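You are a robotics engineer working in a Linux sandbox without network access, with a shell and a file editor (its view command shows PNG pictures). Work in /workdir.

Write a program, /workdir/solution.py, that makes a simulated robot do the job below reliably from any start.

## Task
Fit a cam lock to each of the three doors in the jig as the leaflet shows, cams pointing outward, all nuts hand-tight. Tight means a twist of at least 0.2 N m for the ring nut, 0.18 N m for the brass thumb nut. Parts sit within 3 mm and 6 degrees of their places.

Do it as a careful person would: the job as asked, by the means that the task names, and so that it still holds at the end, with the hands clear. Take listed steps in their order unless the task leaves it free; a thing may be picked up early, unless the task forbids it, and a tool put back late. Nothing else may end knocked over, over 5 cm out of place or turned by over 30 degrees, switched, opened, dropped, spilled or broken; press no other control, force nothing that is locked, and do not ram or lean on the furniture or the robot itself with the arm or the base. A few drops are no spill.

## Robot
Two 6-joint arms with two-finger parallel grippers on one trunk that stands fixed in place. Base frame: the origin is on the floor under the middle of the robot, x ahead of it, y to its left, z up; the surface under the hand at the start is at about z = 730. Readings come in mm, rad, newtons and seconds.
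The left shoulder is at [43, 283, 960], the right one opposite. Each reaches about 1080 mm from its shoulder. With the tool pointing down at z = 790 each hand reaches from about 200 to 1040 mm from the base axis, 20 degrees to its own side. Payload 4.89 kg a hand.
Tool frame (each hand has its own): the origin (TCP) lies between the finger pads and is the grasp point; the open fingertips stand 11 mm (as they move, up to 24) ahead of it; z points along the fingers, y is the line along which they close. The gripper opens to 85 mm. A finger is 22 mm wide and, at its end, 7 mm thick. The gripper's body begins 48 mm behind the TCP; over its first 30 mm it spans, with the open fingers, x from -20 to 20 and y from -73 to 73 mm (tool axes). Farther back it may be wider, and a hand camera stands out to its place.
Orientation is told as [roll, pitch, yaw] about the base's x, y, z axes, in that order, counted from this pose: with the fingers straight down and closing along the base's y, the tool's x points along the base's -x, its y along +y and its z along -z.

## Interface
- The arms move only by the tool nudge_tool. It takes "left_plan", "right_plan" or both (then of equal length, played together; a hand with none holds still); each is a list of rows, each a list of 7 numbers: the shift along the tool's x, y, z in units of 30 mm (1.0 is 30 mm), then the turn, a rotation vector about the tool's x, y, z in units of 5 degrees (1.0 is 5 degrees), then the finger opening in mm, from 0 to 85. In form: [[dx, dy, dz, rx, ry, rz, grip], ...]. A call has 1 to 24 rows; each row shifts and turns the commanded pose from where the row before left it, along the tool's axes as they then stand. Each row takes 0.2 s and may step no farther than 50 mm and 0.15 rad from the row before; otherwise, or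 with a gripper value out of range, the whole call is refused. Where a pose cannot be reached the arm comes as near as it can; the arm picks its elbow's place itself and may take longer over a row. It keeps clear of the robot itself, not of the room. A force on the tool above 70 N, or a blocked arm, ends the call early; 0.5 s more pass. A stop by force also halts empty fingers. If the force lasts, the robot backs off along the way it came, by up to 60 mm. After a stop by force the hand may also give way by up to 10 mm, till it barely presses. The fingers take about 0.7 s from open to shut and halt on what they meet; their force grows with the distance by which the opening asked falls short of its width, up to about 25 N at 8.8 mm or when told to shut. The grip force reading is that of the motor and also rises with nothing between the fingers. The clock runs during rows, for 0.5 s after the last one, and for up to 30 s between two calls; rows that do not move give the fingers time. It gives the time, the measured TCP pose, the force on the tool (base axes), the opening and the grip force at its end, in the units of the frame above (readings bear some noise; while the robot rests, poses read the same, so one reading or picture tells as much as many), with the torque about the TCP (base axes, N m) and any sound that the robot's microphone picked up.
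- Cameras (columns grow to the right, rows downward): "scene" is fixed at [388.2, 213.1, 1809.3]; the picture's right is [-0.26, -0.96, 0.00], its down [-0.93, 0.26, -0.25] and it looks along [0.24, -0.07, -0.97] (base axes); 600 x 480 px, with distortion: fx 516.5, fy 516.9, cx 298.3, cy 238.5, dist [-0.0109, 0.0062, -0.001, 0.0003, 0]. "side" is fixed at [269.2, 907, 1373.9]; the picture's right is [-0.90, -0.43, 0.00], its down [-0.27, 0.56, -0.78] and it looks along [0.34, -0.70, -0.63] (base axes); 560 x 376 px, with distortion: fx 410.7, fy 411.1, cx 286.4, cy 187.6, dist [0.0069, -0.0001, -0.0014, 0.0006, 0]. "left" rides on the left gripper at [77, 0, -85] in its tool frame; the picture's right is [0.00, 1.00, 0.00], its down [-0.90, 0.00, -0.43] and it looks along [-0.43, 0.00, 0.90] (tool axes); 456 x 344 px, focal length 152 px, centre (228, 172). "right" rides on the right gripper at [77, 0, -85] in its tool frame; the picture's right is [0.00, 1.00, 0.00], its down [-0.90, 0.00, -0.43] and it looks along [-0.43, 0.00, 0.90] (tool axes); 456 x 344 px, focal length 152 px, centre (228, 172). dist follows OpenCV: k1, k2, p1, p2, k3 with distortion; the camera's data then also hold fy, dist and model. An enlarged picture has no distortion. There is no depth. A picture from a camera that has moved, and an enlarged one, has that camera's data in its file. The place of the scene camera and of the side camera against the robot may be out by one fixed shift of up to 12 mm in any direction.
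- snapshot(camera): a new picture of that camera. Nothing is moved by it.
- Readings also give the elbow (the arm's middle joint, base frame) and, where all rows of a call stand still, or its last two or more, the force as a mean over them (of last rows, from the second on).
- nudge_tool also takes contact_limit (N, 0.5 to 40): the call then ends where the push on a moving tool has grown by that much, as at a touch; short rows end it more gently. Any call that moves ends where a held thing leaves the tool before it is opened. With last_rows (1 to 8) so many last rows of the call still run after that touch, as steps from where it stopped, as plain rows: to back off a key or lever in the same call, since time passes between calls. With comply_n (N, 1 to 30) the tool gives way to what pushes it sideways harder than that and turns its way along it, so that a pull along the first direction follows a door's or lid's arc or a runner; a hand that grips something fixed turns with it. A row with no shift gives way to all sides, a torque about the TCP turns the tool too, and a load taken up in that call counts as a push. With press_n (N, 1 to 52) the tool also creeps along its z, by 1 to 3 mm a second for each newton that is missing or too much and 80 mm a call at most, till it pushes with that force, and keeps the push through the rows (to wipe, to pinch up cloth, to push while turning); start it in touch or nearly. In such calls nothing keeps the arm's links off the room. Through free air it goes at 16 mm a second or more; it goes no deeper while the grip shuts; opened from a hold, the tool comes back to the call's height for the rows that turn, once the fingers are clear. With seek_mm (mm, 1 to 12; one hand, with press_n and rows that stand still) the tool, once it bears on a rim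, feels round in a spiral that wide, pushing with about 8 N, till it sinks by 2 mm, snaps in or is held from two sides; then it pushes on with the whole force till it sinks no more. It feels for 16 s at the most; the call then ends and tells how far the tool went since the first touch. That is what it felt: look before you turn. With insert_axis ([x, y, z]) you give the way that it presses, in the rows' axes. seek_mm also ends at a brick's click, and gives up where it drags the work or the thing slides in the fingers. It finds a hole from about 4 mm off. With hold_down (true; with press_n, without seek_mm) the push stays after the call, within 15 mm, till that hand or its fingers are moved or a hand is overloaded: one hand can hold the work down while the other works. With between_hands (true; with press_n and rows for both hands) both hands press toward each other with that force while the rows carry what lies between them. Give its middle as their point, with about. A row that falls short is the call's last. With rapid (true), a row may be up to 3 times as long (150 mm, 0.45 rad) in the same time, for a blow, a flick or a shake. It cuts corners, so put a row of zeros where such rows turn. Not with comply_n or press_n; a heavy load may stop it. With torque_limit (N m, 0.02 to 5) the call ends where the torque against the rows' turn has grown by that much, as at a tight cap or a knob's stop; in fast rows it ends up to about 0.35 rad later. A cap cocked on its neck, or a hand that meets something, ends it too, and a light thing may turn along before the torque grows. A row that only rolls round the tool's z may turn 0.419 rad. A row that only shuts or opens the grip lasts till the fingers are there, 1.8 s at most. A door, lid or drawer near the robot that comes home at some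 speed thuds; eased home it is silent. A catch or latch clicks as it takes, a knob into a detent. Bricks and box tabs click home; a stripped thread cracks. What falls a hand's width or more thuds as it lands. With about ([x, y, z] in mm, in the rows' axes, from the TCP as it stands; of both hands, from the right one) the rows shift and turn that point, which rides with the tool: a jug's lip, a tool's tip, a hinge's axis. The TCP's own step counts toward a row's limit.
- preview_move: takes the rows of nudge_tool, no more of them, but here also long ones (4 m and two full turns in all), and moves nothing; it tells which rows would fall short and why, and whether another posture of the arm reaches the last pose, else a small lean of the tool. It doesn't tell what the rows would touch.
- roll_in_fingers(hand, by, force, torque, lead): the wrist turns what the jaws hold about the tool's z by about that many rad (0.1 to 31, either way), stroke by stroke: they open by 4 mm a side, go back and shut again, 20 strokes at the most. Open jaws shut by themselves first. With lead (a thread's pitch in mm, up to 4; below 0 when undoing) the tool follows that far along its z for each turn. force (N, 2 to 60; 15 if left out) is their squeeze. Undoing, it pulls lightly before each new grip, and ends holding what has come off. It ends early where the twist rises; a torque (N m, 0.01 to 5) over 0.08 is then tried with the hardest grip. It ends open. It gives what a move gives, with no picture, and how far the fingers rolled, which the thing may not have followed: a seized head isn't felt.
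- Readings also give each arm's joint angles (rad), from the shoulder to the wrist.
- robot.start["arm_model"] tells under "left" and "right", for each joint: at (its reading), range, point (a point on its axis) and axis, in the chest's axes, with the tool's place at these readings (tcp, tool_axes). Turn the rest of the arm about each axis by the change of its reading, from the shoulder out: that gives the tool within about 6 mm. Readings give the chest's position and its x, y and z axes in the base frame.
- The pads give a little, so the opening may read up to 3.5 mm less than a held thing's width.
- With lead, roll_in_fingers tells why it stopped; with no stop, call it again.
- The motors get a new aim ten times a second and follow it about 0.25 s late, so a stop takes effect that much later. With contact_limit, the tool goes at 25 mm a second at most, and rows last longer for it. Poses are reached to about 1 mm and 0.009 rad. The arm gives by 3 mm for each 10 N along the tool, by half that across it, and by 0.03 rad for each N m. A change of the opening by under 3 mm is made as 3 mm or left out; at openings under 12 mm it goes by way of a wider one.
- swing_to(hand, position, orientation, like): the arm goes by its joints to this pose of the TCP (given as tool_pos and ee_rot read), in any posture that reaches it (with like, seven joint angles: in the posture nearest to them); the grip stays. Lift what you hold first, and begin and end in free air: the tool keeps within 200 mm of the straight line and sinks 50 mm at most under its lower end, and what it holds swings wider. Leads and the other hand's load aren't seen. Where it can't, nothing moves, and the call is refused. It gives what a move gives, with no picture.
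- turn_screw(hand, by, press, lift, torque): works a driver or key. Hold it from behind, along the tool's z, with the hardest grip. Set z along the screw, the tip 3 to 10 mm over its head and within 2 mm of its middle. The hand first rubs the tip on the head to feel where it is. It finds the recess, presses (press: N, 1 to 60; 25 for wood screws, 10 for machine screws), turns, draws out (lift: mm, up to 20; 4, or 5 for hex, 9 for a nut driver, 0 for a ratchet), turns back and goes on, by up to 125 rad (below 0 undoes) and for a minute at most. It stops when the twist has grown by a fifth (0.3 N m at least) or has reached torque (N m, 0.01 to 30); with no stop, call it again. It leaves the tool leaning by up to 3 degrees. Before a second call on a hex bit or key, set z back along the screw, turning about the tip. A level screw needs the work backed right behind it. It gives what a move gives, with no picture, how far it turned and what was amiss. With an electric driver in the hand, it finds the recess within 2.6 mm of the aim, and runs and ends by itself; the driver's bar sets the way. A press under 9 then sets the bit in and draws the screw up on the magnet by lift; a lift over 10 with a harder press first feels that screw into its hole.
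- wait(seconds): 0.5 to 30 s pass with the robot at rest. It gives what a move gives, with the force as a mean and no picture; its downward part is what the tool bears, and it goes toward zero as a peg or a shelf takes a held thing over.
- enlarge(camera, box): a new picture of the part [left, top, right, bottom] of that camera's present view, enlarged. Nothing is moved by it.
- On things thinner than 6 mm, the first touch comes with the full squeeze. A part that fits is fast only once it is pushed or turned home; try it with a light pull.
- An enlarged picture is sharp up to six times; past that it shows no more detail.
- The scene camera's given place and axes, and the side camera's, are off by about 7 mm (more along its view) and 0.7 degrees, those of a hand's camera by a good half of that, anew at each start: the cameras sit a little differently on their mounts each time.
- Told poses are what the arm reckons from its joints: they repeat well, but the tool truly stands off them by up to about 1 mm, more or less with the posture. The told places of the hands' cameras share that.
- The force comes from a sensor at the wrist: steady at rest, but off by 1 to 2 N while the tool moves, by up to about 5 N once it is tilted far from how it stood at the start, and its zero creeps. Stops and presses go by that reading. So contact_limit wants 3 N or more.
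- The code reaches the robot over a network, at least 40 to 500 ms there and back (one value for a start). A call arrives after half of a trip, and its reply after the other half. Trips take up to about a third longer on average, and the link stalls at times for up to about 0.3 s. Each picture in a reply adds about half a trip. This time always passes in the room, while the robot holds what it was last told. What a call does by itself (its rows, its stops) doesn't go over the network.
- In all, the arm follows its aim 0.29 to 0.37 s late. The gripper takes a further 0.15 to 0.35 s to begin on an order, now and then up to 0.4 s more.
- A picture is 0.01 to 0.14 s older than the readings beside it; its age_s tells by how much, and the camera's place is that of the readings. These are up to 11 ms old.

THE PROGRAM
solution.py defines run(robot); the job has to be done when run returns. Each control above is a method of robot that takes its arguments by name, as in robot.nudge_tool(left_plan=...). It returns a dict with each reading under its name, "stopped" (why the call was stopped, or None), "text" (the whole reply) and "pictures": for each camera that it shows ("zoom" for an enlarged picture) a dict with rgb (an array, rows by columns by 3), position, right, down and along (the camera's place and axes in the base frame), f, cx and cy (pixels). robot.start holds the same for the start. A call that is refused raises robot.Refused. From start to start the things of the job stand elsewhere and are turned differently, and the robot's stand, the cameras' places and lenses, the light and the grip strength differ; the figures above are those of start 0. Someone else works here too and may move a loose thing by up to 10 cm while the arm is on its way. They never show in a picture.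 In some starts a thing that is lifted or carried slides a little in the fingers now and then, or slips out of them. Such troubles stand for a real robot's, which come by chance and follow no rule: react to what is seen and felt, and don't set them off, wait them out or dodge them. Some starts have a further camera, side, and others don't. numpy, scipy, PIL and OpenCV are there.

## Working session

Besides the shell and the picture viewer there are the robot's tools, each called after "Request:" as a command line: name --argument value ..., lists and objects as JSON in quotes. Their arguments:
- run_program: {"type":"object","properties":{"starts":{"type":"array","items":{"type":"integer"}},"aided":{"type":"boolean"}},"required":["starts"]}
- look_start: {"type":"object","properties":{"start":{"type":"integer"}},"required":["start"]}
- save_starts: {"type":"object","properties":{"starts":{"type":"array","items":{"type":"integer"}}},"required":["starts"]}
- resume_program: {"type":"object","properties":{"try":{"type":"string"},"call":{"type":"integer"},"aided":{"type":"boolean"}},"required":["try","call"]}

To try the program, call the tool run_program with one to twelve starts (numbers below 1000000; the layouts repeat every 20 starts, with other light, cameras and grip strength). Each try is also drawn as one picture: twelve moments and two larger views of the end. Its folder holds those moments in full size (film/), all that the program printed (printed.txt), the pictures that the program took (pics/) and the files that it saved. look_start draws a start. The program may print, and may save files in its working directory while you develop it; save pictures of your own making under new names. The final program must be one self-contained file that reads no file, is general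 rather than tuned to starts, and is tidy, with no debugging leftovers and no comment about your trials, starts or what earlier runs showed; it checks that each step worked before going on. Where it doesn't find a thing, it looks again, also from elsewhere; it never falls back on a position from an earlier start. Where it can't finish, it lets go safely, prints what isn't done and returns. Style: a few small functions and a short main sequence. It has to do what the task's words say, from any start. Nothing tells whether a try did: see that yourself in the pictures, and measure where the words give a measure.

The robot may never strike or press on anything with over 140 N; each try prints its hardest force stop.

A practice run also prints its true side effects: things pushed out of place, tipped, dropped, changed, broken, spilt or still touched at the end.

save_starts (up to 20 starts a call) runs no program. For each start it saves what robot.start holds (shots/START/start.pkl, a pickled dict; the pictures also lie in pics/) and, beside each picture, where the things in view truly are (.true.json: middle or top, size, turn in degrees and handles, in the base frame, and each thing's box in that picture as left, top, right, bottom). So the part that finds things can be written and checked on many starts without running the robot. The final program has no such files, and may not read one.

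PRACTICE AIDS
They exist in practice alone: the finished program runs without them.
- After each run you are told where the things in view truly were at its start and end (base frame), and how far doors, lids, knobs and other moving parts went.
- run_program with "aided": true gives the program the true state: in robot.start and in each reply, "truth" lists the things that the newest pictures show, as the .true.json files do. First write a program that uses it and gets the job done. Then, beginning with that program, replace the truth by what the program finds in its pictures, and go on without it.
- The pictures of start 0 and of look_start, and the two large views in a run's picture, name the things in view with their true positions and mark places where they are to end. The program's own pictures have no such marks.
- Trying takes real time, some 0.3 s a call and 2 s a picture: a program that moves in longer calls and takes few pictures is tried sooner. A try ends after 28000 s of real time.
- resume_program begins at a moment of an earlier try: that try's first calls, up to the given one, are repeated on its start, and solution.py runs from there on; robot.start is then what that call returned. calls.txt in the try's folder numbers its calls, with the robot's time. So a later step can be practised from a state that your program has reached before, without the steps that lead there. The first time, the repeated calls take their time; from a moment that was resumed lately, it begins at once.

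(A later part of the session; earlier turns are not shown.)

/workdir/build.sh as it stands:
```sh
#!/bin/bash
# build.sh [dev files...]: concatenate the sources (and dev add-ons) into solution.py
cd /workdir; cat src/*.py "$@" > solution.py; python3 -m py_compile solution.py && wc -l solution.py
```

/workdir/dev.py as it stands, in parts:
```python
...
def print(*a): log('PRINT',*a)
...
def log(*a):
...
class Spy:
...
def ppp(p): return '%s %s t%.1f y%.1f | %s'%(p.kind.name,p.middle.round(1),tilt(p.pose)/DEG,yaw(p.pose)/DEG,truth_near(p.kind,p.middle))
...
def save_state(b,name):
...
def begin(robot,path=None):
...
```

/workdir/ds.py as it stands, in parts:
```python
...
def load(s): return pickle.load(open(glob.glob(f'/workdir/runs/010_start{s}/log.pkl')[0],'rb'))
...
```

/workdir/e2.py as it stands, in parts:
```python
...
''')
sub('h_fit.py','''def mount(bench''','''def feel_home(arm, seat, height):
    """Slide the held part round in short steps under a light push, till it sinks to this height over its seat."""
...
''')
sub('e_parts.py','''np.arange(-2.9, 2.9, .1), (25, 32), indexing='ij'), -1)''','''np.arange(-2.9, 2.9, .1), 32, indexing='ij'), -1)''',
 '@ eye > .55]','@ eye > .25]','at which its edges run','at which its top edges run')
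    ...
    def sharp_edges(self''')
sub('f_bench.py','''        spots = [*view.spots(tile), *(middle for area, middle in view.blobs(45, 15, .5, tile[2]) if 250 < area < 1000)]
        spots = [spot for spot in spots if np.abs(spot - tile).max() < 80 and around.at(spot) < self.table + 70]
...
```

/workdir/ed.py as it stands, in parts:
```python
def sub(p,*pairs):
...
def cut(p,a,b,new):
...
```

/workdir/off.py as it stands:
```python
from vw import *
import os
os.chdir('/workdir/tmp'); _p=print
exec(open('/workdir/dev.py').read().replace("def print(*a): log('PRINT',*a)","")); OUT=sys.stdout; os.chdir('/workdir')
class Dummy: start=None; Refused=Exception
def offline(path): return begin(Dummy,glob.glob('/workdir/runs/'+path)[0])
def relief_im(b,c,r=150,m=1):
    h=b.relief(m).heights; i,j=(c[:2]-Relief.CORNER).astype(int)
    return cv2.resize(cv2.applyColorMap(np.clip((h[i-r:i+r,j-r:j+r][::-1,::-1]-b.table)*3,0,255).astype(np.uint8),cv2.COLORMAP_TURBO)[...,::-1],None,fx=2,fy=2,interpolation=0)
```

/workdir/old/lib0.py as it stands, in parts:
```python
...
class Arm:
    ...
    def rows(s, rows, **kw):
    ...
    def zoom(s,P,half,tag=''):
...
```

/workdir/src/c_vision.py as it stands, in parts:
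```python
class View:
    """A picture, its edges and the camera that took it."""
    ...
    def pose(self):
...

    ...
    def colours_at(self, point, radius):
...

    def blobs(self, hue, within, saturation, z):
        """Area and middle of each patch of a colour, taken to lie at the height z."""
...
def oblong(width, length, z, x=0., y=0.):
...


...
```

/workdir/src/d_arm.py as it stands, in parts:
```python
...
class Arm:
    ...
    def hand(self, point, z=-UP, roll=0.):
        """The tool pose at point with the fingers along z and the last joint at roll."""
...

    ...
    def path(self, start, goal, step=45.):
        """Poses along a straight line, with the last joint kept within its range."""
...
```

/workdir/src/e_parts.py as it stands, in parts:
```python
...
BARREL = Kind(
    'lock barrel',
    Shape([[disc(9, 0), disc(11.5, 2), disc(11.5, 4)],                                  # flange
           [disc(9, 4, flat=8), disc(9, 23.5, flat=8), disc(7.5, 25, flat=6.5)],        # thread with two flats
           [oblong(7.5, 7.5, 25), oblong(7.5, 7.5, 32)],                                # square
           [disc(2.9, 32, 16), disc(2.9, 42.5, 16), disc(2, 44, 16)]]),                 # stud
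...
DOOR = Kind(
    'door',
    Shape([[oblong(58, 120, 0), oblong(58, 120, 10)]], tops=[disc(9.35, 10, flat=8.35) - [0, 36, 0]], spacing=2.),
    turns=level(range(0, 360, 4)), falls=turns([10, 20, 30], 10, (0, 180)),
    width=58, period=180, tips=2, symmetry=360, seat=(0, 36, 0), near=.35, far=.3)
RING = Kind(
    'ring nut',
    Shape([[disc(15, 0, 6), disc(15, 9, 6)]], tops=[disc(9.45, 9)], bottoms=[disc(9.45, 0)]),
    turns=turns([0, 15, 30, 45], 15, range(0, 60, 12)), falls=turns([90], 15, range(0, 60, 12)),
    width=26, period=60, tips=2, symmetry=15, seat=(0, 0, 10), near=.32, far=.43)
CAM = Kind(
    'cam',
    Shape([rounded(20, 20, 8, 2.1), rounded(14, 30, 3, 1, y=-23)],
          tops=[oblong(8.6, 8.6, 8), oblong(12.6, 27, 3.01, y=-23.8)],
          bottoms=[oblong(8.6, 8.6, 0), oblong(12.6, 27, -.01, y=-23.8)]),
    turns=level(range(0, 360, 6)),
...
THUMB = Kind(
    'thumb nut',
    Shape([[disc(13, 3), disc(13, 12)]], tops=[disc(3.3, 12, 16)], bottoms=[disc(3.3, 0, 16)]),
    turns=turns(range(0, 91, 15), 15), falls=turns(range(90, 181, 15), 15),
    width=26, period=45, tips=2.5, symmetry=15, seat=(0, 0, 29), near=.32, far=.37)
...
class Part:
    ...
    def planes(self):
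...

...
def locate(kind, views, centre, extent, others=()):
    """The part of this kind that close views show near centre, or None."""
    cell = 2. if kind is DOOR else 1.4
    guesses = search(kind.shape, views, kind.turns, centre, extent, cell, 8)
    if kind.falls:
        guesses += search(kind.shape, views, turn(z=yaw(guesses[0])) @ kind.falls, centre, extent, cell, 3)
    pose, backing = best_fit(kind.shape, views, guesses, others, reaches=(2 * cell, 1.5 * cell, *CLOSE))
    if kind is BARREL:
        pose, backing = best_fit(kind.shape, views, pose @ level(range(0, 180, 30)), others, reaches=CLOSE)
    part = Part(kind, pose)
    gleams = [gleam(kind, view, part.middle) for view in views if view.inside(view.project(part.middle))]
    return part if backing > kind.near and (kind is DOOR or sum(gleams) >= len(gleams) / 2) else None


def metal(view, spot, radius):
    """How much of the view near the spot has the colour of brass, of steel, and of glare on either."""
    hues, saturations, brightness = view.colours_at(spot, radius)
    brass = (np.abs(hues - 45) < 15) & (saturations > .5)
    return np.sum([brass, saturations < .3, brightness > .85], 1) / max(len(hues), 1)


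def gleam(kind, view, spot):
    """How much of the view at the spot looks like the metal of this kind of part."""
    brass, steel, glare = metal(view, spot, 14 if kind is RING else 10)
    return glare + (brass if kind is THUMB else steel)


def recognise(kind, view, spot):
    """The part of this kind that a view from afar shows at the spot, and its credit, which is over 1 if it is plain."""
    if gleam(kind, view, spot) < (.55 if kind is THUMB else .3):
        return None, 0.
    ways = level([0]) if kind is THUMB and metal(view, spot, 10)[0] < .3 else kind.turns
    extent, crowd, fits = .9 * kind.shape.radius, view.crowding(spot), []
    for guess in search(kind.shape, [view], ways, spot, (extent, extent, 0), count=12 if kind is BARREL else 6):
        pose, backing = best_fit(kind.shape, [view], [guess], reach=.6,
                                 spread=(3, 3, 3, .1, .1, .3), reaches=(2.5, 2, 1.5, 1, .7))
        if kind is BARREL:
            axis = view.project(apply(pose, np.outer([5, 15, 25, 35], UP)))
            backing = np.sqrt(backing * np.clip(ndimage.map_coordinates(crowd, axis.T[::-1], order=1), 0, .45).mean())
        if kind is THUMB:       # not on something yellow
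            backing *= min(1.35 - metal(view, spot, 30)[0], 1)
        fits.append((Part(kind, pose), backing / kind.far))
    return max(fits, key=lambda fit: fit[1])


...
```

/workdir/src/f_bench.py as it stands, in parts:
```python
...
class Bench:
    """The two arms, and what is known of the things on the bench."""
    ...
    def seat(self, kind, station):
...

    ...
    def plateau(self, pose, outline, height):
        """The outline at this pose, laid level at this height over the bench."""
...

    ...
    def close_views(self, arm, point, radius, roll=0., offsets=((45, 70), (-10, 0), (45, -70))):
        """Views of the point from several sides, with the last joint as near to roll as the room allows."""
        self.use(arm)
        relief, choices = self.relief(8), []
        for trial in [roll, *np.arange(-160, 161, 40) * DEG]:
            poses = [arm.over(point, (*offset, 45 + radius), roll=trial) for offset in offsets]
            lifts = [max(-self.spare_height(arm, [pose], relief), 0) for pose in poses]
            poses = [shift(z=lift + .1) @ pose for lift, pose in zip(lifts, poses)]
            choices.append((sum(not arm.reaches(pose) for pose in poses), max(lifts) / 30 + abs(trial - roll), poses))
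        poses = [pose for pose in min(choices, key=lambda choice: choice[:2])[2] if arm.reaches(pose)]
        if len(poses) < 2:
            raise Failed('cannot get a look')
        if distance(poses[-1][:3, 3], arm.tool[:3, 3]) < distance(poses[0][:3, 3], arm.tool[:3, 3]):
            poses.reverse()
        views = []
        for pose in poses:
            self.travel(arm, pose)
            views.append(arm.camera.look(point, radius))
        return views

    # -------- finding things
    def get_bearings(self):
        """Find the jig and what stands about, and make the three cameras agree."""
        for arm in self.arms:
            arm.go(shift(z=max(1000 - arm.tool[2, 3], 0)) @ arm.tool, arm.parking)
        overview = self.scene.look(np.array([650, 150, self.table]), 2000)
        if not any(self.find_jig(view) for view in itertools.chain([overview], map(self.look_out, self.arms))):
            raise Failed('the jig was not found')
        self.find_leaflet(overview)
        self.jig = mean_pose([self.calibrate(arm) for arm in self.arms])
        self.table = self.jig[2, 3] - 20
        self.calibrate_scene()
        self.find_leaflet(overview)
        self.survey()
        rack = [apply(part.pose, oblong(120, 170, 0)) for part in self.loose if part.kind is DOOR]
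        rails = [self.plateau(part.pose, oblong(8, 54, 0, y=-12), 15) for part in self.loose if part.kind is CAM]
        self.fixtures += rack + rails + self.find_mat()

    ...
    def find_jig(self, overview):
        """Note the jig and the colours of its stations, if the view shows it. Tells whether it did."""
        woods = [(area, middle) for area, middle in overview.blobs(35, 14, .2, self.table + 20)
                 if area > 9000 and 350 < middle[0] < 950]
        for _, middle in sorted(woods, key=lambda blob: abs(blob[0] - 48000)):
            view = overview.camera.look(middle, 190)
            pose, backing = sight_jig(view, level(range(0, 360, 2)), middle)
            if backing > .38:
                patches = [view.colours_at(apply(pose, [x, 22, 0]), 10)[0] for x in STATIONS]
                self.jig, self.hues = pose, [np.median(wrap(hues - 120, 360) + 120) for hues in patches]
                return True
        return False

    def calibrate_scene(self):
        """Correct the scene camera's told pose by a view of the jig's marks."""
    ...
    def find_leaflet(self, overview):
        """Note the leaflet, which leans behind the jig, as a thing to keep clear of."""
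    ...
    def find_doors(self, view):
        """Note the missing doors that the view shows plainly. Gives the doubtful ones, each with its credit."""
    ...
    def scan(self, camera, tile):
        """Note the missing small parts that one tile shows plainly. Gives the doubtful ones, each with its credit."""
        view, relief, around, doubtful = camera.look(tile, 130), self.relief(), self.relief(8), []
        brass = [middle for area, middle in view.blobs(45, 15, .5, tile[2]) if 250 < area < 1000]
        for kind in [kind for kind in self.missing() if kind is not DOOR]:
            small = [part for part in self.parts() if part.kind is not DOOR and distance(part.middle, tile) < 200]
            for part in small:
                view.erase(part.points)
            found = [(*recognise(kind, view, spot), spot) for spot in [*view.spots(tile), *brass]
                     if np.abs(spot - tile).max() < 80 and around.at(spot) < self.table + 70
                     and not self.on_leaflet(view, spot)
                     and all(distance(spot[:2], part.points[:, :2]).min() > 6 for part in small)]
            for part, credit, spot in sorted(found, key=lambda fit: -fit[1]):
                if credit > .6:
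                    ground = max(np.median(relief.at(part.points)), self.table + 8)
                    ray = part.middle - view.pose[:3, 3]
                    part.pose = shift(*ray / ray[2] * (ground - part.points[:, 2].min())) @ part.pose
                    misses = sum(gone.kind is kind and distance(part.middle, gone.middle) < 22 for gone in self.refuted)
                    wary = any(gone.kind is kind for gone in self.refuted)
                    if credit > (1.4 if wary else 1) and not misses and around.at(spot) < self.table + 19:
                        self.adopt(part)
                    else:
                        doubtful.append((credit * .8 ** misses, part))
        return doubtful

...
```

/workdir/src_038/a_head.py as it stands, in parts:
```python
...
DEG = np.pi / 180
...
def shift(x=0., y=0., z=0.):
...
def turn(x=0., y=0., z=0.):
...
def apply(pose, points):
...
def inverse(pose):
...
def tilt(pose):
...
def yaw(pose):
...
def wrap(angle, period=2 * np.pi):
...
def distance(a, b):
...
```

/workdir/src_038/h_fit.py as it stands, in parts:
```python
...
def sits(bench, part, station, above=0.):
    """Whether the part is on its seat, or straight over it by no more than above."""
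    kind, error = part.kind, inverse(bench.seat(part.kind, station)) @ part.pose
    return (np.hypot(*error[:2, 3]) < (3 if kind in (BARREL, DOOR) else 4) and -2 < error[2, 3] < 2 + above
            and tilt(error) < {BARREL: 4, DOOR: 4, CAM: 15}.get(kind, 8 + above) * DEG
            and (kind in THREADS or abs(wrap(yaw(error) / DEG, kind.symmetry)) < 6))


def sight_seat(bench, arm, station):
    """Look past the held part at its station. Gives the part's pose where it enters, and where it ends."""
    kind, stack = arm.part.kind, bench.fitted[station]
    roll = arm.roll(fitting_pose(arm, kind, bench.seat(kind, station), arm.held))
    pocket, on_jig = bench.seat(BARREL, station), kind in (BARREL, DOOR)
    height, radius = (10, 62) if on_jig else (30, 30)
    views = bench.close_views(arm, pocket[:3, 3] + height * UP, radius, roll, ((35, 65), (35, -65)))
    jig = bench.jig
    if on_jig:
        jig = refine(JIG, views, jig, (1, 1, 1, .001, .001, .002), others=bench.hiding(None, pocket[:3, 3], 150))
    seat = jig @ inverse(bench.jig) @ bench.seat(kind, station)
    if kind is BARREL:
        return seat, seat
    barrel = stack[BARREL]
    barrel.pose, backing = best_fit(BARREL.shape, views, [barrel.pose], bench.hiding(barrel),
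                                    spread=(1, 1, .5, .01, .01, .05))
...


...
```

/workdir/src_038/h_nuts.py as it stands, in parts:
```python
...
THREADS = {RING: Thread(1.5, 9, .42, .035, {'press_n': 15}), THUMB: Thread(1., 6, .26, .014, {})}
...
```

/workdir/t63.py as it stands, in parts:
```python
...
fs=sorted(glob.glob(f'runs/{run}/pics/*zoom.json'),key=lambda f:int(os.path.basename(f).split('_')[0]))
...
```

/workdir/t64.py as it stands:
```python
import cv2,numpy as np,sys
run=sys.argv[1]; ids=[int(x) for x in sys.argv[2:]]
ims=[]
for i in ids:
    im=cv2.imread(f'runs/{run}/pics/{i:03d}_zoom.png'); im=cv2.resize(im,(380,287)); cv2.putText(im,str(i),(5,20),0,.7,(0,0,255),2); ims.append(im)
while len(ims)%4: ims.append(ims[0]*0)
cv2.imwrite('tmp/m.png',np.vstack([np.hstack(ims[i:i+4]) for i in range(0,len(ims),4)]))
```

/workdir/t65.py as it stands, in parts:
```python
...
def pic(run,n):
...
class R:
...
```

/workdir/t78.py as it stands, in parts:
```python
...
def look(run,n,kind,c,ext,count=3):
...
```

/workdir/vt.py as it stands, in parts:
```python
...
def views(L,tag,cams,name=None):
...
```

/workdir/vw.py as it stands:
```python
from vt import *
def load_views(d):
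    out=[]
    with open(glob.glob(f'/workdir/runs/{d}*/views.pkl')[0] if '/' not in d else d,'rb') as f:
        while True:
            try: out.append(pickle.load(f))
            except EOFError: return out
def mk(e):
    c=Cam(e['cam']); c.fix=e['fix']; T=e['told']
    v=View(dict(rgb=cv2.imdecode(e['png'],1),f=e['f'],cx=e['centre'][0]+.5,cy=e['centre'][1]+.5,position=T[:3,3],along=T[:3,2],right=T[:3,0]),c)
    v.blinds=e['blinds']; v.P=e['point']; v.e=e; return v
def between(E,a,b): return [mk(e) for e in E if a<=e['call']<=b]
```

View /workdir/tmp/m.png

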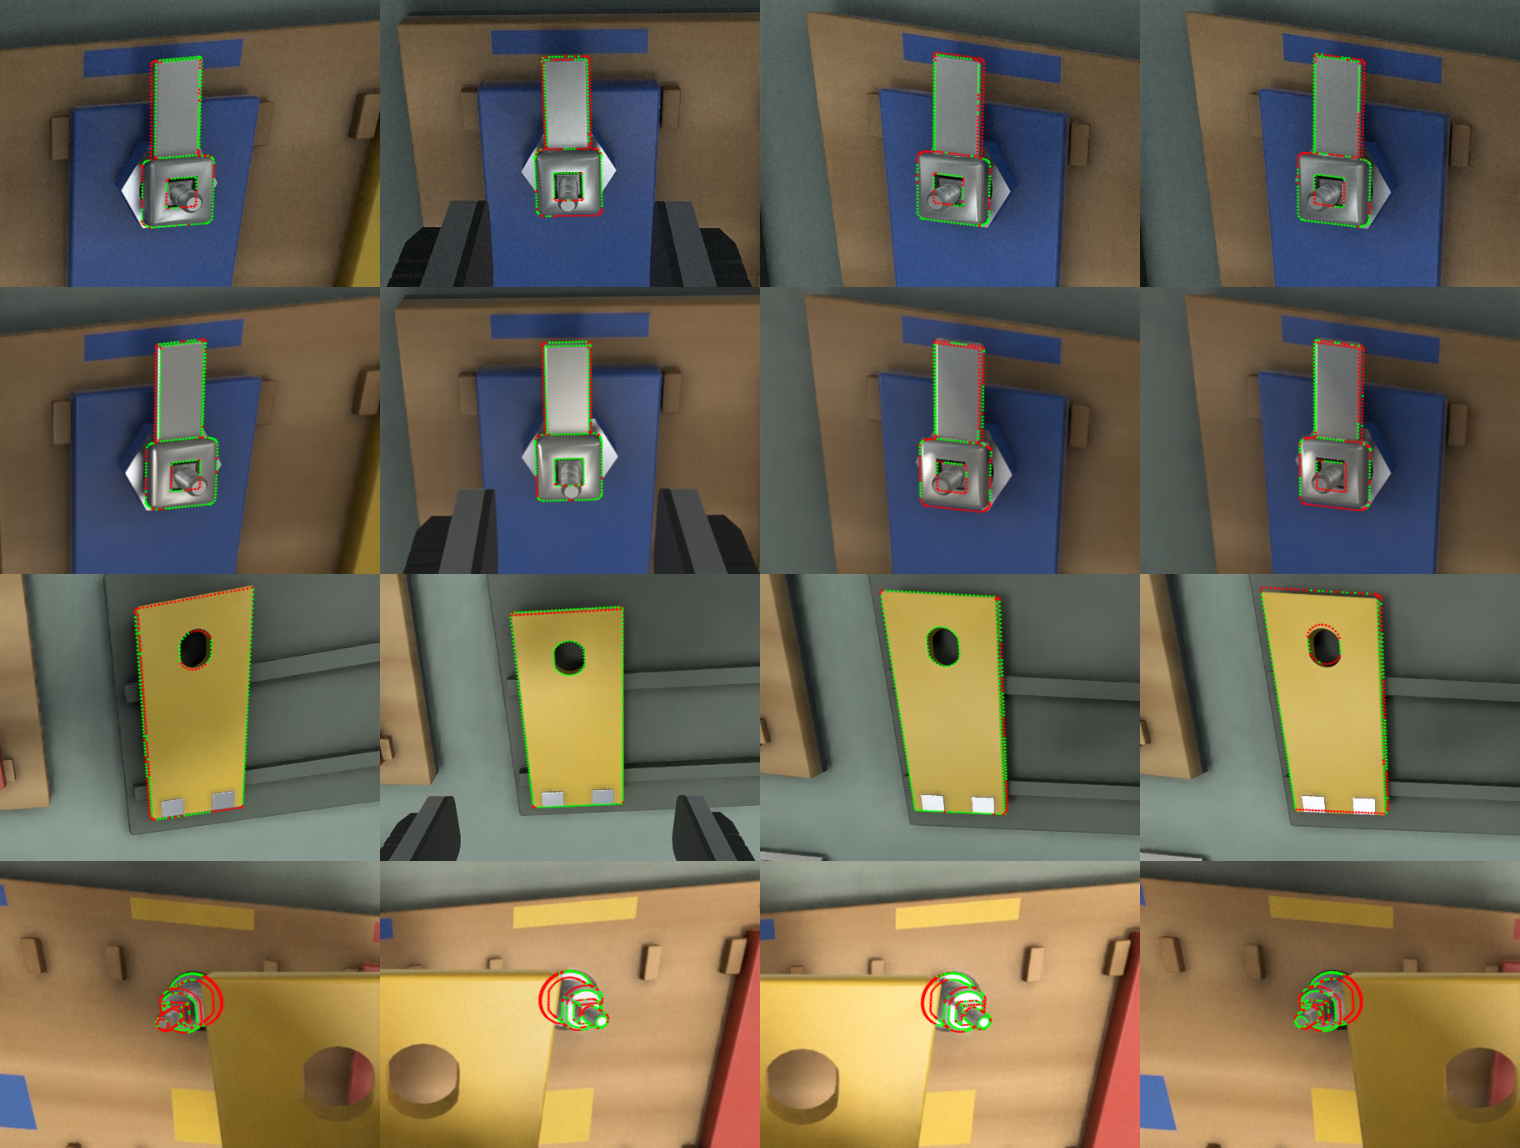

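```bash
cd /workdir && python3 - <<'E'
from ed import *
sub('f_bench.py','''            views.append(arm.camera.look(point, radius))
        return views''','''            views.append(arm.camera.look(point, radius))
            views[-1].blinds += arm.part.kind.shape.planes(arm.tool @ arm.held) if arm.part else []
        return views''')
sub('e_parts.py','''    return part if backing > kind.near and (kind is DOOR or sum(gleams) >= len(gleams) / 2) else None''',
'''    return part if backing > kind.near and (kind is DOOR or sum(gleams) >= len(gleams)) else None''',
'''    """How much of the view at the spot looks like the metal of this kind of part."""''','''    """How much the view at the spot looks like the metal of this kind of part: 1 is enough."""''',
'''    return glare + (brass if kind is THUMB else steel)''','''    return (glare + brass) / .55 if kind is THUMB else (glare + steel) / .3''',
'''    if gleam(kind, view, spot) < (.55 if kind is THUMB else .3):''','''    if gleam(kind, view, spot) < 1:''')
E
cat > x10.py <<'E'
_su=stand_up
def stand_up(b,arm,part,views):
    if part.kind is DOOR:
        save_state(b,'door'); log('DOOR',ppp(part)); [log('loose',ppp(p)) for p in b.loose]; raise KeyboardInterrupt
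    _su(b,arm,part,views)
_fit2=fit
def fit(b,kind,st,begun):
    if kind is RING: raise KeyboardInterrupt
    _fit2(b,kind,st,begun)
_run=run
def run(robot):
    G['start']={k:v for k,v in robot.start.items() if k!='truth'}
    try: _run(Spy(robot))
    except BaseException: log(traceback.format_exc())
E
./build.sh dev.py x10.py; grep -h -A1 "mounted" runs/031_*/out.txt >/dev/null; grep -h -B1 "DONE cam" runs/031_*/out.txt | grep locate | cut -c1-150 | awk '{print $0}' | sed 's/.*\] t/t/' | tr '\n' ';' | cut -c1-2500
```

```text
1758 solution.py
t6.4 y10.3 | true d[ 0.6 -0.2 -0.6] y10.0 t5 [0.53];t3.4 y10.0 | true d[ 0.2 -0.4  0.2] y10.0 t2 [0.53];t6.9 y10.6 | true d[ 0.  -0.9  0. ] y10.0 t4 [0.5];t4.1 y-177.7 | true d[ 0.3 -0.7  0.2] y-177.0 t3 [0.54];t7.7 y-178.4 | true d[-0.1 -0.3 -0.4] y-178.0 t6 [0.52];t6.6 y-178.8 | true d[-0.4 -0.1  1. ] y-178.0 t5 [0.56];t2.5 y-89.9 | true d[ 0.3 -0.3 -0.1] y-90.0 t1 [0.55];t2.8 y-89.6 | true d[ 1.2 -0.3 -0.4] y-90.0 t2 [0.57];t5.8 y-89.9 | true d[-0.9 -0.4  2.1] y-90.0 t5 [0.47];t6.8 y-149.4 | true d[-0.5 -0.3 -0.4] y-149.0 t6 [0.5];t4.4 y-149.8 | true d[-0.8 -0.4  0.2] y-150.0 t3 [0.54];t11.2 y-151.2 | true d[-0.2 -0.1 -0.3] y-150.0 t8 [0.5];t9.9 y0.3 | true d[-0.4  0.1 -0.2] y-1.0 t8 [0.57];t4.1 y-0.3 | true d[-0.2  0.1  0. ] y-1.0 t2 [0.57];t8.5 y-0.2 | true d[-0.1  0.1 -0.6] y-1.0 t6 [0.57];t3.1 y-7.9 | true d[0.4 0.3 0.5] y-8.0 t2 [0.5];t3.5 y-8.0 | true d[-0.3  0.1  0.6] y-8.0 t2 [0.55];t8.0 y-7.3 | true d[ 0.3  0.3 -0.1] y-8.0 t6 [0.53];t3.9 y-89.8 | true d[-0.2 -0.9  0.2] y-90.0 t3 [0.52];t4.1 y-89.5 | true d[0.2 0.2 0.9] y-90.0 t3 [0.59];t6.3 y-90.5 | true d[ 0.1 -0.6  1.3] y-91.0 t5 [0.54];t2.8 y-89.4 | true d[ 0.1 -0.1  0.5] y-89.0 t2 [0.47];t5.4 y-91.1 | true d[-0.5 -0.2  0.8] y-91.0 t4 [0.45];t3.3 y-88.9 | true d[-0.6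 -0.4  0.2] y-89.0 t2 [0.45];t2.9 y-89.6 | true d[-0.2  0.   0.3] y-90.0 t2 [0.59];t6.3 y-88.6 | true d[ 0.7 -0.7 -0.3] y-89.0 t5 [0.65];t9.9 y-89.5 | true d[ 0.  -0.2 -0.2] y-89.0 t8 [0.57];t4.3 y1.3 | true d[ 0.8 -0.2  0.4] y1.0 t2 [0.53];t9.9 y1.1 | true d[ 0.4 -0.3 -0.1] y1.0 t8 [0.56];t4.4 y1.5 | true d[ 1.  -0.1  0.4] y1.0 t3 [0.56];t2.9 y-89.2 | true d[ 0.1  0.1 -0. ] y-90.0 t1 [0.59];t10.4 y-88.4 | true d[-0.3  1.  -0.1] y-89.0 t9 [0.62];t7.8 y-88.9 | true d[-0.1  0.6 -0.3] y-90.0 t7 [0.57];t5.3 y-153.9 | true d[-0.   1.   0.4] y-154.0 t5 [0.52];t4.2 y-154.1 | true d[0.6 1.2 0.3] y-154.0 t4 [0.54];t6.5 y-154.9 | true d[ 0.4  0.6 -0.5] y-155.0 t6 [0.48];
```

Request:
run_program --starts '[230]' --aided true

```text
start 230: the program ran to its end; ended at 580 s after 363 calls; force stops 0; side effects: none; picture: runs/041_start230/film.png
truly, at the start (base frame, mm): door jig middle [717.0, 60.0, 742.0], turned -90.0 degrees; lock barrel middle [754.0, -102.0, 751.0], turned -105.0 degrees; red pigeonhole door middle [738.0, 394.0, 752.0], turned -86.0 degrees; lock cam middle [746.0, -168.0, 749.0], turned -90.0 degrees; lock barrel middle [812.0, -199.0, 760.0], turned 82.0 degrees; yellow pigeonhole door middle [744.0, 306.0, 752.0], turned -86.0 degrees; lock cam middle [746.0, -230.0, 749.0], turned -90.0 degrees; lock barrel middle [834.0, -93.0, 739.0], turned 172.0 degrees; blue pigeonhole door middle [731.0, 482.0, 752.0], turned -86.0 degrees; lock cam middle [746.0, -292.0, 749.0], turned -90.0 degrees; ring nut middle [687.0, -149.0, 742.0], turned 35.0 degrees; brass thumb nut middle [603.0, -179.0, 744.0], turned 126.0 degrees; ring nut middle [687.0, -222.0, 742.0], turned -178.0 degrees; brass thumb nut middle [638.0, -238.0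, 744.0], turned -49.0 degrees; ring nut middle [799.0, -335.0, 741.0], turned -7.0 degrees; brass thumb nut middle [650.0, -335.0, 741.0], turned 122.0 degrees
truly, at the end (base frame, mm): door jig middle [717.0, 60.0, 742.0], turned -90.0 degrees; lock barrel middle [681.0, 60.0, 768.0], turned 90.0 degrees; red pigeonhole door middle [717.0, 160.0, 756.0], turned -90.0 degrees; lock cam middle [746.0, -168.0, 749.0], turned -90.0 degrees; lock barrel middle [681.0, 160.0, 768.0], turned 91.0 degrees; yellow pigeonhole door middle [717.0, 60.0, 756.0], turned -90.0 degrees; lock cam middle [746.0, -230.0, 749.0], turned -90.0 degrees; lock barrel middle [680.0, -40.0, 768.0], turned 90.0 degrees; blue pigeonhole door middle [716.0, -41.0, 756.0], turned -90.0 degrees; lock cam middle [746.0, -292.0, 749.0], turned -90.0 degrees; ring nut middle [687.0, -149.0, 742.0], turned 35.0 degrees; brass thumb nut middle [603.0, -179.0, 744.0], turned 126.0 degrees; ring nut middle [687.0, -222.0, 742.0], turned -178.0 degrees; brass thumb nut middle [638.0, -238.0, 744.0], turned -49.0 degrees; ring nut middle [799.0, -335.0, 741.0], turned -7.0 degrees; brass thumb nut middle [650.0, -335.0, 741.0], turned 122.0 degrees
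```

```bash
cd /workdir && ./build.sh >/dev/null; grep -i "survey\|door" runs/041_start230/out.txt | grep -v "=====\|DONE" | cut -c1-150; grep -h -A1 "locate door" runs/031_*/out.txt runs/041*/out.txt | grep "plan" | sed 's/.*tip//' | sort | uniq -c; python3 t77.py 038_start230 85 200; cat > t79.py <<'E'
from t65 import *
import off
b=off.begin(off.Dummy,sorted(glob.glob('runs/041_start230/state_*.pkl'),key=lambda f:int(f.split('_')[-1][:-4]))[0])
print(b.table,[f[:,2].round(1) for f in b.fixtures[101:104]],b.hues)
r=R('038_start230',10,range(0,140)); r.start['pictures']['scene'].update({k:v for k,v in json.load(open('runs/038_start230/pics/000_scene.json')).items() if k in('f','cx','cy','position','right','down','along')})
b=Bench(r); b.use=lambda a:None
ov=b.scene.look(np.array([650,150,730]),2000); print(b.find_jig(ov),b.jig[:3,3],yaw(b.jig)/DEG,b.hues)
b.jig=shift(717,60,750)@turn(z=-90*DEG); b.calibrate_scene(); b.find_leaflet(ov)
v=b.scene.look(b.jig[:3,3],2000)
for hue in b.hues: print(hue,[(round(a),m.round()) for a,m in v.blobs(hue,7,.4,756) if a>1000])
D=b.find_doors(v); print([(p.middle,p.hue) for p in b.loose],[(c,p.middle) for c,p in D])
E
OMP_NUM_THREADS=1 python3 t79.py
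```

```text
102 132 survey 15 missing [] bad ['thumb nut [718.2 639.3 751.1] t87.5 y54.4 | true d[-115.2 -818.3   -7.1] y126.0 t0']
269 437 locate door [737.5 393.4 751. ] t0.8 y-85.6 | true d[0.5 0.6 1. ] y-86.0 t0 [0.65]
295 478 locate door [716.8 159.9 754.8] t0.4 y-90.2 | true d[0.2 0.1 1.2] y-90.0 t0 [0.54]
302 485 locate door [744.2 305.8 750.9] t0.4 y-85.6 | true d[-0.2  0.2  1.1] y-86.0 t0 [0.73]
327 525 locate door [716.5  60.  754.9] t0.4 y-90.2 | true d[0.5 0.  1.1] y-90.0 t0 [0.59]
334 533 locate door [731.  481.2 750.7] t0.1 y-85.6 | true d[-0.   0.8  1.3] y-86.0 t0 [0.71]
362 580 locate door [715.6 -40.9 755. ] t0.2 y-89.6 | true d[ 0.4 -0.1  1. ] y-90.0 t0 [0.61]
      8  [0. 0. 2.]
     13  [0. 0. 3.]
     12  [0. 0. 4.]
      6  [0. 0. 5.]
48/86s #061 x1 709,228,833 | 50/89s #064 x2 618,132,855 | 54/97s #069 scene x25 | 80/126s #099 x3 401,629,906 | 83/126s #102 x1 401,629,905 | 85/130s #104 x2 850,627,905 | 88/133s #108 x3 551,630,905 | 92/136s #112 x2 700,630,905 | 94/137s #114 scene x1 | 97/145s #118 x3 803,-200,846 | 103/152s #125 x1 813,-199,803 | 109/164s #132 x3 669,232,863 | 123/190s #149 x3 681,170,859
730.056511802674 [array([746.2, 746.8, 745.9, 745.3]), array([746.1, 746.6, 746. , 745.5]), array([749.4, 744.6, 742.7, 747.5])] [np.float32(6.1547318), np.float32(43.910965), np.float32(220.05127)]Traceback (most recent call last):
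  File "/workdir/t79.py", line 7, in <module>
    ov=b.scene.look(np.array([650,150,730]),2000); print(b.find_jig(ov),b.jig[:3,3],yaw(b.jig)/DEG,b.hues)
                                                                        ~~~~~^^^^^^
TypeError: 'NoneType' object is not subscriptable
```

```bash
cd /workdir && python3 - <<'E'
from ed import *
sub('f_bench.py','''        rack = [apply(part.pose, oblong(120, 170, 0)) for part in self.loose if part.kind is DOOR]''','''        rack = [self.plateau(part.pose, oblong(120, 170, 0), min(part.pose[2, 3] - self.table, 16))
                for part in self.loose if part.kind is DOOR]''')
E
./build.sh; python3 t63.py 038_start230 0 62 | grep scene;  sed -i "s/print(b.find_jig(ov),b.jig\[:3,3\],yaw(b.jig)\/DEG,b.hues)/print(b.find_jig(ov),b.hues); b.hues=[6.1,43.9,220.]/" t79.py; OMP_NUM_THREADS=1 python3 t79.py; python3 t64.py 038_start230 4 5 70 71 72 73 112 114
```

```text
1652 solution.py
3 7.3 004 scene 633.2
54 97.3 069 scene 1793.1
55 97.7 070 scene 633.2
56 98.0 071 scene 3244.5
57 98.4 072 scene 3269.4
58 98.8 073 scene 2569.0
59 103.1 074 scene 2616.0
60 111.9 076 scene 2501.6
61 113.0 078 scene 2547.9
62 114.2 079 scene 2653.9
730.056511802674 [array([746.2, 746.8, 745.9, 745.3]), array([746.1, 746.6, 746. , 745.5]), array([749.4, 744.6, 742.7, 747.5])] [np.float32(6.1547318), np.float32(43.910965), np.float32(220.05127)]
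False None
6.1 [(5393, array([732., 391., 756.]))]
43.9 []
220.0 [(6297, array([726., 479., 756.]))]
[(array([737.64, 394.29, 750.98]), 6.1), (array([730.89, 482.21, 750.98]), 220.0)] [][ WARN:0@0.021] global loadsave.cpp:275 findDecoder imread_('runs/038_start230/pics/005_zoom.png'): can't open/read file: check file path/integrity
Traceback (most recent call last):
  File "/workdir/t64.py", line 5, in <module>
    im=cv2.imread(f'runs/{run}/pics/{i:03d}_zoom.png'); im=cv2.resize(im,(380,287)); cv2.putText(im,str(i),(5,20),0,.7,(0,0,255),2); ims.append(im)
                                                           ~~~~~~~~~~^^^^^^^^^^^^^^
cv2.error: OpenCV(4.12.0) /io/opencv/modules/imgproc/src/resize.cpp:4208: error: (-215:Assertion failed) !ssize.empty() in function 'resize'
```

View /workdir/tmp/m.png

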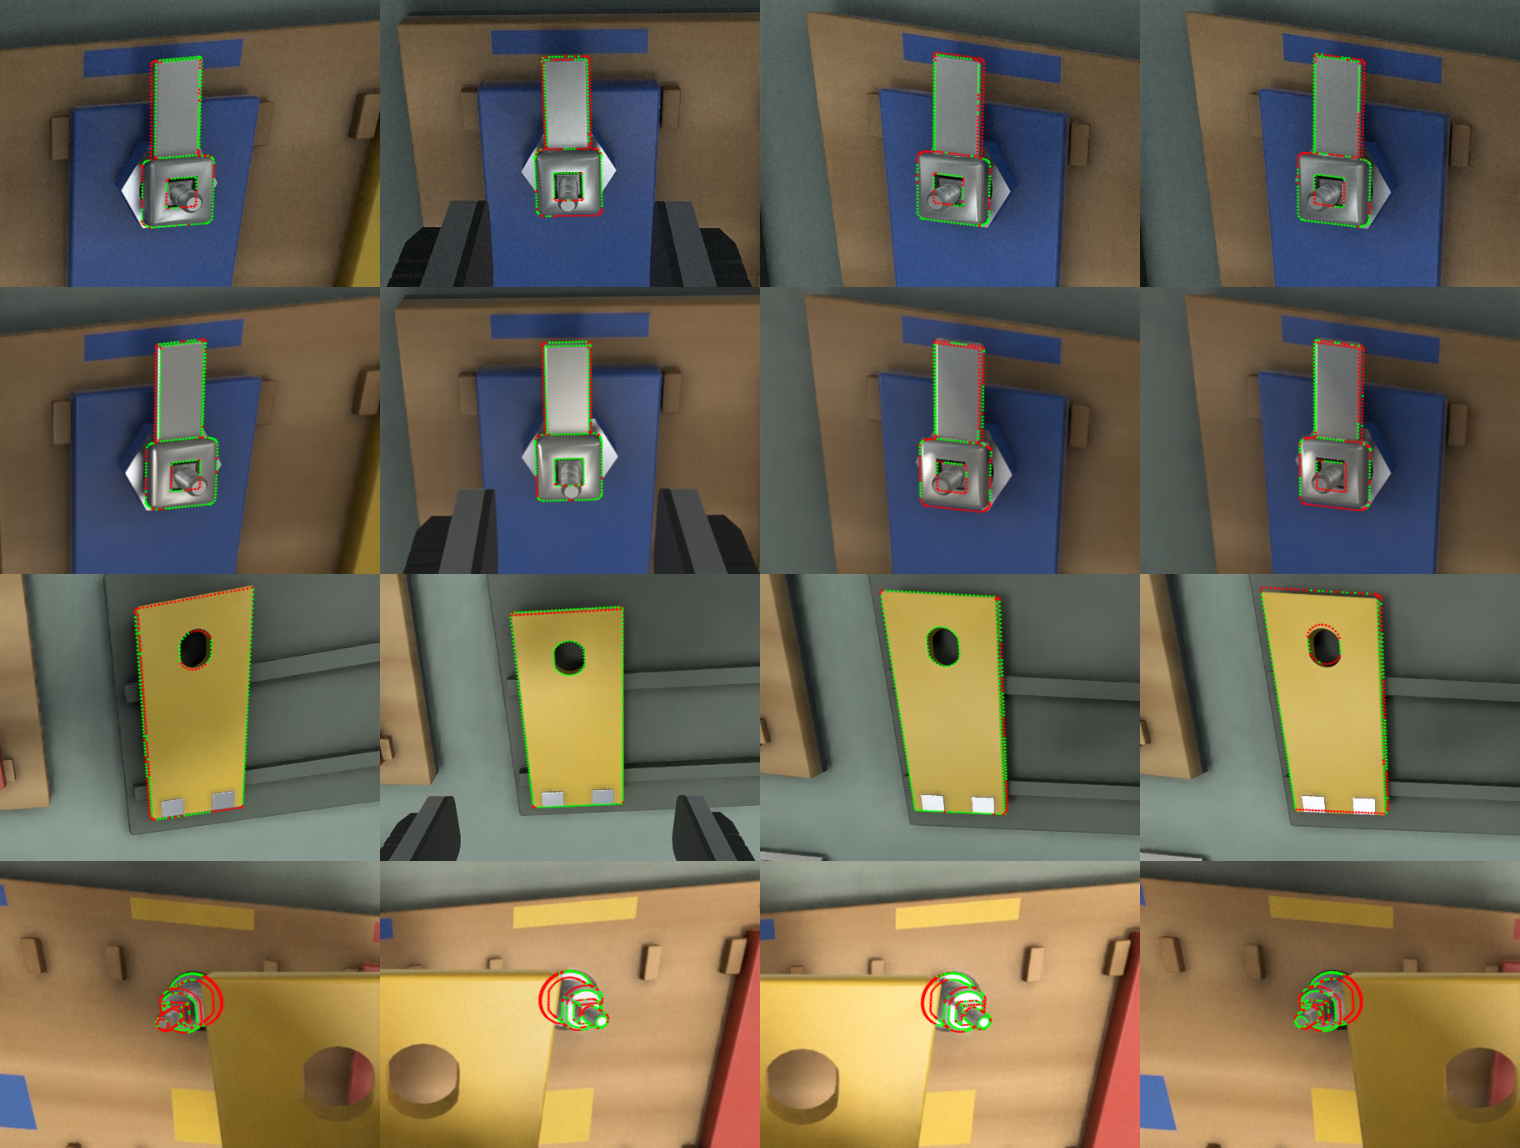

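```bash
cd /workdir && python3 t63.py 038_start230 0 9 | cut -c1-70; python3 t64.py 038_start230 70 69 71 112; cat > t80.py <<'E'
from t65 import *
for d in sorted(glob.glob('runs/03[38]_start*')):
    run=d[5:]; st=int(run.split('start')[1]); fs=sorted(glob.glob(d+'/pics/*zoom.json'),key=lambda f:int(os.path.basename(f).split('_')[0]))
    ov=View(pic(run,int(os.path.basename(fs[0]).split('_')[0])),Cam('scene')); T=json.load(open(f'shots/{st%20}/pics/000_scene.true.json')); T=T if isinstance(T,list) else T['things']
    j=[t for t in T if 'jig' in t['name']][0]; J=shift(*j['centre'][:2],750)@turn(z=j['yaw']*DEG)
    med=lambda P,r:np.array([np.median(c) for c in ov.colours_at(np.array(P,float),r)])
    y=[t for t in T if 'yellow' in t['name'] and 'door' in t['name']]
    print(run,'wood',med(apply(J,[50,0,0]),25),'yellow door',y and med(y[0]['centre'],20),'woods',[round(a) for a,m in ov.blobs(35,14,.2,750) if a>9000 and distance(m[:2],J[:2,3])<200])
E
OMP_NUM_THREADS=1 python3 t80.py
```

```text
3 7.3 004 scene 633.2
5 11.6 006 tcp [ 519.   20. 1028.] x [-0.85 -0.53  0.  ] f 153.4
6 11.8 007 tcp [ 519.   20. 1028.] x [-0.85 -0.53  0.  ] f 391.4
8 14.7 010 tcp [694. -38. 928.] x [-0.94 -0.35 -0.  ] f 369.4
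033_start200 wood [41.42  0.41  0.64] yellow door [50.85  0.62  0.76] woods [43492]
033_start206 wood [30.95  0.46  0.62] yellow door [42.97  0.69  0.68] woods [46680]
033_start209 wood [39.17  0.39  0.57] yellow door [49.26  0.55  0.73] woods [43491]
033_start210 wood [35.14  0.39  0.68] yellow door [46.74  0.6   0.76] woods [43909]
033_start211 wood [31.17  0.47  0.84] yellow door [41.5   0.63  0.98] woods [46168]
033_start212 wood [35.27  0.42  0.55] yellow door [47.    0.65  0.68] woods [46680]
033_start213 wood [32.24  0.47  0.67] yellow door [42.8   0.7   0.77] woods [47825]
033_start214 wood [35.69  0.4   0.74] yellow door [46.84  0.6   0.86] woods [43996]
033_start215 wood [35.    0.39  0.57] yellow door [46.83  0.64  0.68] woods [43821]
033_start217 wood [31.8   0.48  0.56] yellow door [42.46  0.69  0.67] woods [46550]
033_start218 wood [33.52  0.41  0.66] yellow door [44.31  0.58  0.79] woods [43807]
033_start219 wood [35.71  0.39  0.87] yellow door [46.66  0.62  0.99] woods [45553]
038_start224 wood [32.21  0.48  0.71] yellow door [42.14  0.67  0.82] woods [46049]
038_start225 wood [33.56  0.46  0.6 ] yellow door [43.87  0.58  0.76] woods [43643]
038_start226 wood [34.85  0.44  0.6 ] yellow door [46.73  0.68  0.68] woods [44304]
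038_start227 wood [35.27  0.4   0.66] yellow door [46.7   0.65  0.79] woods [43868]
038_start228 wood [38.88  0.39  0.53] yellow door [50.69  0.61  0.66] woods [44037]
038_start229 wood [34.22  0.42  0.87] yellow door [48.82  0.57  1.  ] woods [46099]
038_start230 wood [56.3   0.26  0.62] yellow door [60.24  0.56  0.76] woods []
038_start231 wood [32.94  0.41  0.6 ] yellow door [45.43  0.65  0.69] woods [46662]
038_start232 wood [38.26  0.41  0.59] yellow door [48.19  0.66  0.71] woods [45828]
038_start233 wood [31.87  0.43  0.57] yellow door [44.97  0.64  0.7 ] woods [46035]
038_start234 wood [32.03  0.47  0.46] yellow door [42.77  0.7   0.65] woods [47612]
038_start235 wood [36.18  0.45  0.67] yellow door [45.99  0.65  0.82] woods [44546]
```

View /workdir/tmp/m.png

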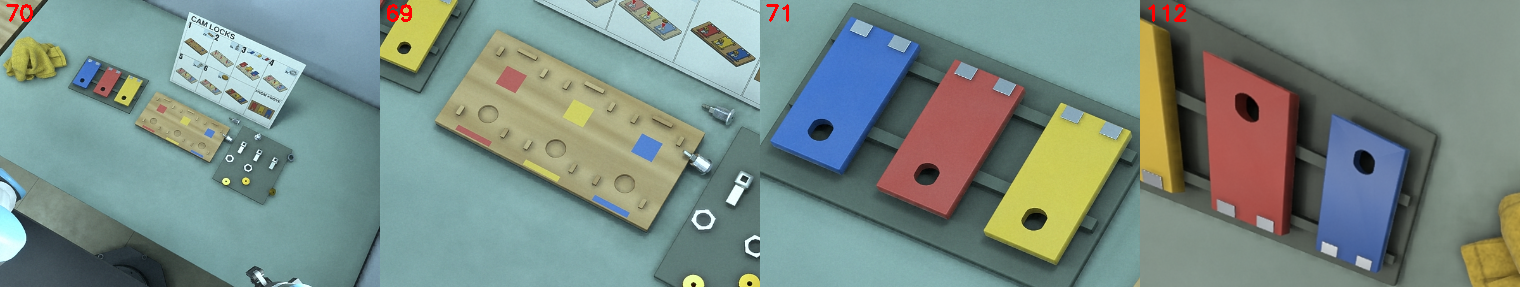

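```bash
cd /workdir && cat > t81.py <<'E'
from t65 import *
seen={}; rows=[]
for d in sorted(glob.glob('runs/0[0-4]*_start*')):
    run=d[5:]; st=int(run.split('start')[1])
    if st in seen: continue
    fs=sorted(glob.glob(d+'/pics/*zoom.json'),key=lambda f:int(os.path.basename(f).split('_')[0]))[:30]
    T=json.load(open(f'shots/{st%20}/pics/000_scene.true.json')); T=T if isinstance(T,list) else T['things']
    j=[t for t in T if 'jig' in t['name']][0]; J=shift(*j['centre'][:2],750)@turn(z=j['yaw']*DEG)
    P=[(f,json.load(open(f))) for f in fs]; hand=[(f,p) for f,p in P if p['position'][2]<1300 and 985<p['position'][2]<1035 and 330<p['f']<390]
    sc=[(f,p) for f,p in P if p['position'][2]>1300]
    if len(hand)<2 or not sc: continue
    seen[st]=1; row=[st]
    for f,p in sc[:1]+hand[:2]:
        v=View(pic(run,int(os.path.basename(f).split('_')[0])),Cam('x'))
        w=[np.median(c) for c in v.colours_at(apply(J,[0,-8,0]),30)]; h,s,_=v.colours_at(apply(J,[0,22,0]),16)
        row+=[w[0],w[1],np.median(h[s>=np.percentile(s,70)]) if len(h) else np.nan]
    rows.append(row)
R=np.array(rows); print(len(R))
for k,n in enumerate(('scene','right','left')):
    print(n,'wood hue',np.sort(R[:,1+3*k])[[0,1,2,len(R)//2,-4,-3,-2,-1]].round(),'sat',np.sort(R[:,2+3*k])[[0,1,2,len(R)//2,-2,-1]],'yellow',np.sort(R[:,3+3*k])[[0,1,2,len(R)//2,-4,-3,-2,-1]].round(),R[np.argsort(R[:,1+3*k])[-3:],0])
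E
OMP_NUM_THREADS=1 python3 t81.py 2>&1 | tail -8
```

```text
88
scene wood hue [29. 31. 31. 34. 40. 40. 42. 56.] sat [0.27 0.31 0.33 0.44 0.52 0.54] yellow [33. 38. 38. 45. 51. 51. 51. 62.] [136. 200. 230.]
right wood hue [29. 30. 30. 35. 39. 40. 41. 44.] sat [0.3  0.33 0.34 0.44 0.55 0.56] yellow [40. 40. 41. 46. 51. 51. 52. 53.] [210.  67. 135.]
left wood hue [31. 31. 31. 34. 38. 39. 39. 39.] sat [0.31 0.33 0.37 0.44 0.51 0.52] yellow [41. 41. 42. 46. 49. 49. 50. 51.] [ 45. 135.  67.]
```

```bash
cd /workdir && python3 - <<'E'
from ed import *
sub('f_bench.py','overview.blobs(35, 14, .2,','overview.blobs(42, 21, .2,','view.blobs(45, 15, .5, tile[2])','view.blobs(50, 20, .5, tile[2])')
sub('e_parts.py','np.abs(hues - 45) < 15','np.abs(hues - 50) < 20')
cut('h_fit.py','''    kind, error = part.kind, inverse(bench.seat''','''def sight_seat''','''    kind, error = part.kind, inverse(bench.seat(part.kind, station)) @ part.pose
    aside, high, tipped = {BARREL: (3, 2, 4), DOOR: (3, 2, 4), CAM: (4, 3.5, 16)}.get(kind, (4, 2 + above, 8 + above))
    return (np.hypot(*error[:2, 3]) < aside and -2 < error[2, 3] < high and tilt(error) < tipped * DEG
            and (kind in THREADS or abs(wrap(yaw(error) / DEG, kind.symmetry)) < 6))


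''')
sub('h_fit.py','''"""Whether the part is on its seat, or straight over it by no more than above."""''','''"""Whether the part is on its seat, or a nut straight over it by no more than above."""''')
E
./build.sh; awk 'length>120{print FILENAME": "FNR}' src/*.py; sed -i 's/ov.blobs(35,14,.2,750)/ov.blobs(42,21,.2,750)/' t80.py; OMP_NUM_THREADS=1 python3 t80.py | sed 's/wood .*woods//' | tr '\n' ' '; echo; python3 t77.py 038_start232 110 720
```

```text
1652 solution.py
033_start200  [45822] 033_start206  [46699] 033_start209  [44948] 033_start210  [44166] 033_start211  [46168] 033_start212  [47378] 033_start213  [47901] 033_start214  [44276] 033_start215  [43957] 033_start217  [46684] 033_start218  [43866] 033_start219  [45879] 038_start224  [46172] 038_start225  [44019] 038_start226  [44571] 038_start227  [44109] 038_start228  [45825] 038_start229  [47003] 038_start230  [38976] 038_start231  [46730] 038_start232  [46511] 038_start233  [46051] 038_start234  [47835] 038_start235  [45245] 
70/110s #087 scene x19 | 90/127s #109 x3 676,-346,839 | 95/133s #114 scene x1 | 97/136s #117 x3 701,-192,845 | 103/143s #124 x1 711,-192,804 | 108/153s #130 x3 613,226,862 | 122/176s #146 x3 570,160,858 | 128/184s #153 x2 602,-361,1030 | 132/193s #157 x1 603,-359,794 | 141/213s #168 x3 570,60,857 | 147/222s #175 scene x36 | 184/255s #214 x3 675,-346,838 | 190/265s #221 x3 397,-258,833 | 198/282s #230 x3 399,-251,826 | 204/293s #236 x1 390,-281,788 | 214/310s #247 x3 582,51,858 | 220/319s #254 scene x36 | 257/352s #293 x3 676,-346,838 | 263/361s #299 x3 387,-277,846 | 271/379s #308 x3 377,-286,825 | 277/389s #314 x1 369,-316,787 | 286/410s #325 x3 573,66,857 | 292/420s #331 scene x36 | 329/452s #369 x3 676,-346,839 | 335/461s #376 x1 491,-319,832 | 337/464s #378 x1 430,-381,1030 | 339/469s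 #380 x1 441,-381,795 | 351/496s #393 x3 410,-279,825 | 357/506s #399 x1 420,-249,786 | 370/534s #413 x3 410,-261,837 | 376/541s #419 x1 419,-258,796 | 384/555s #428 x3 611,127,862 | 398/579s #443 x3 571,60,858 | 404/585s #449 x3 733,-84,833 | 410/596s #455 x1 739,-79,793 | 418/615s #464 x3 452,-15,825 | 424/624s #470 x1 435,5,786 | 432/646s #479 x3 452,-5,837 | 438/653s #485 x1 460,0,796 | 443/661s #490 x3 607,-108,861 | 457/685s #505 x3 570,-39,857 | 464/697s #512 x3 615,396,881 | 470/704s #518 x1 625,398,804 | 478/716s #527 x2 608,92,863
```

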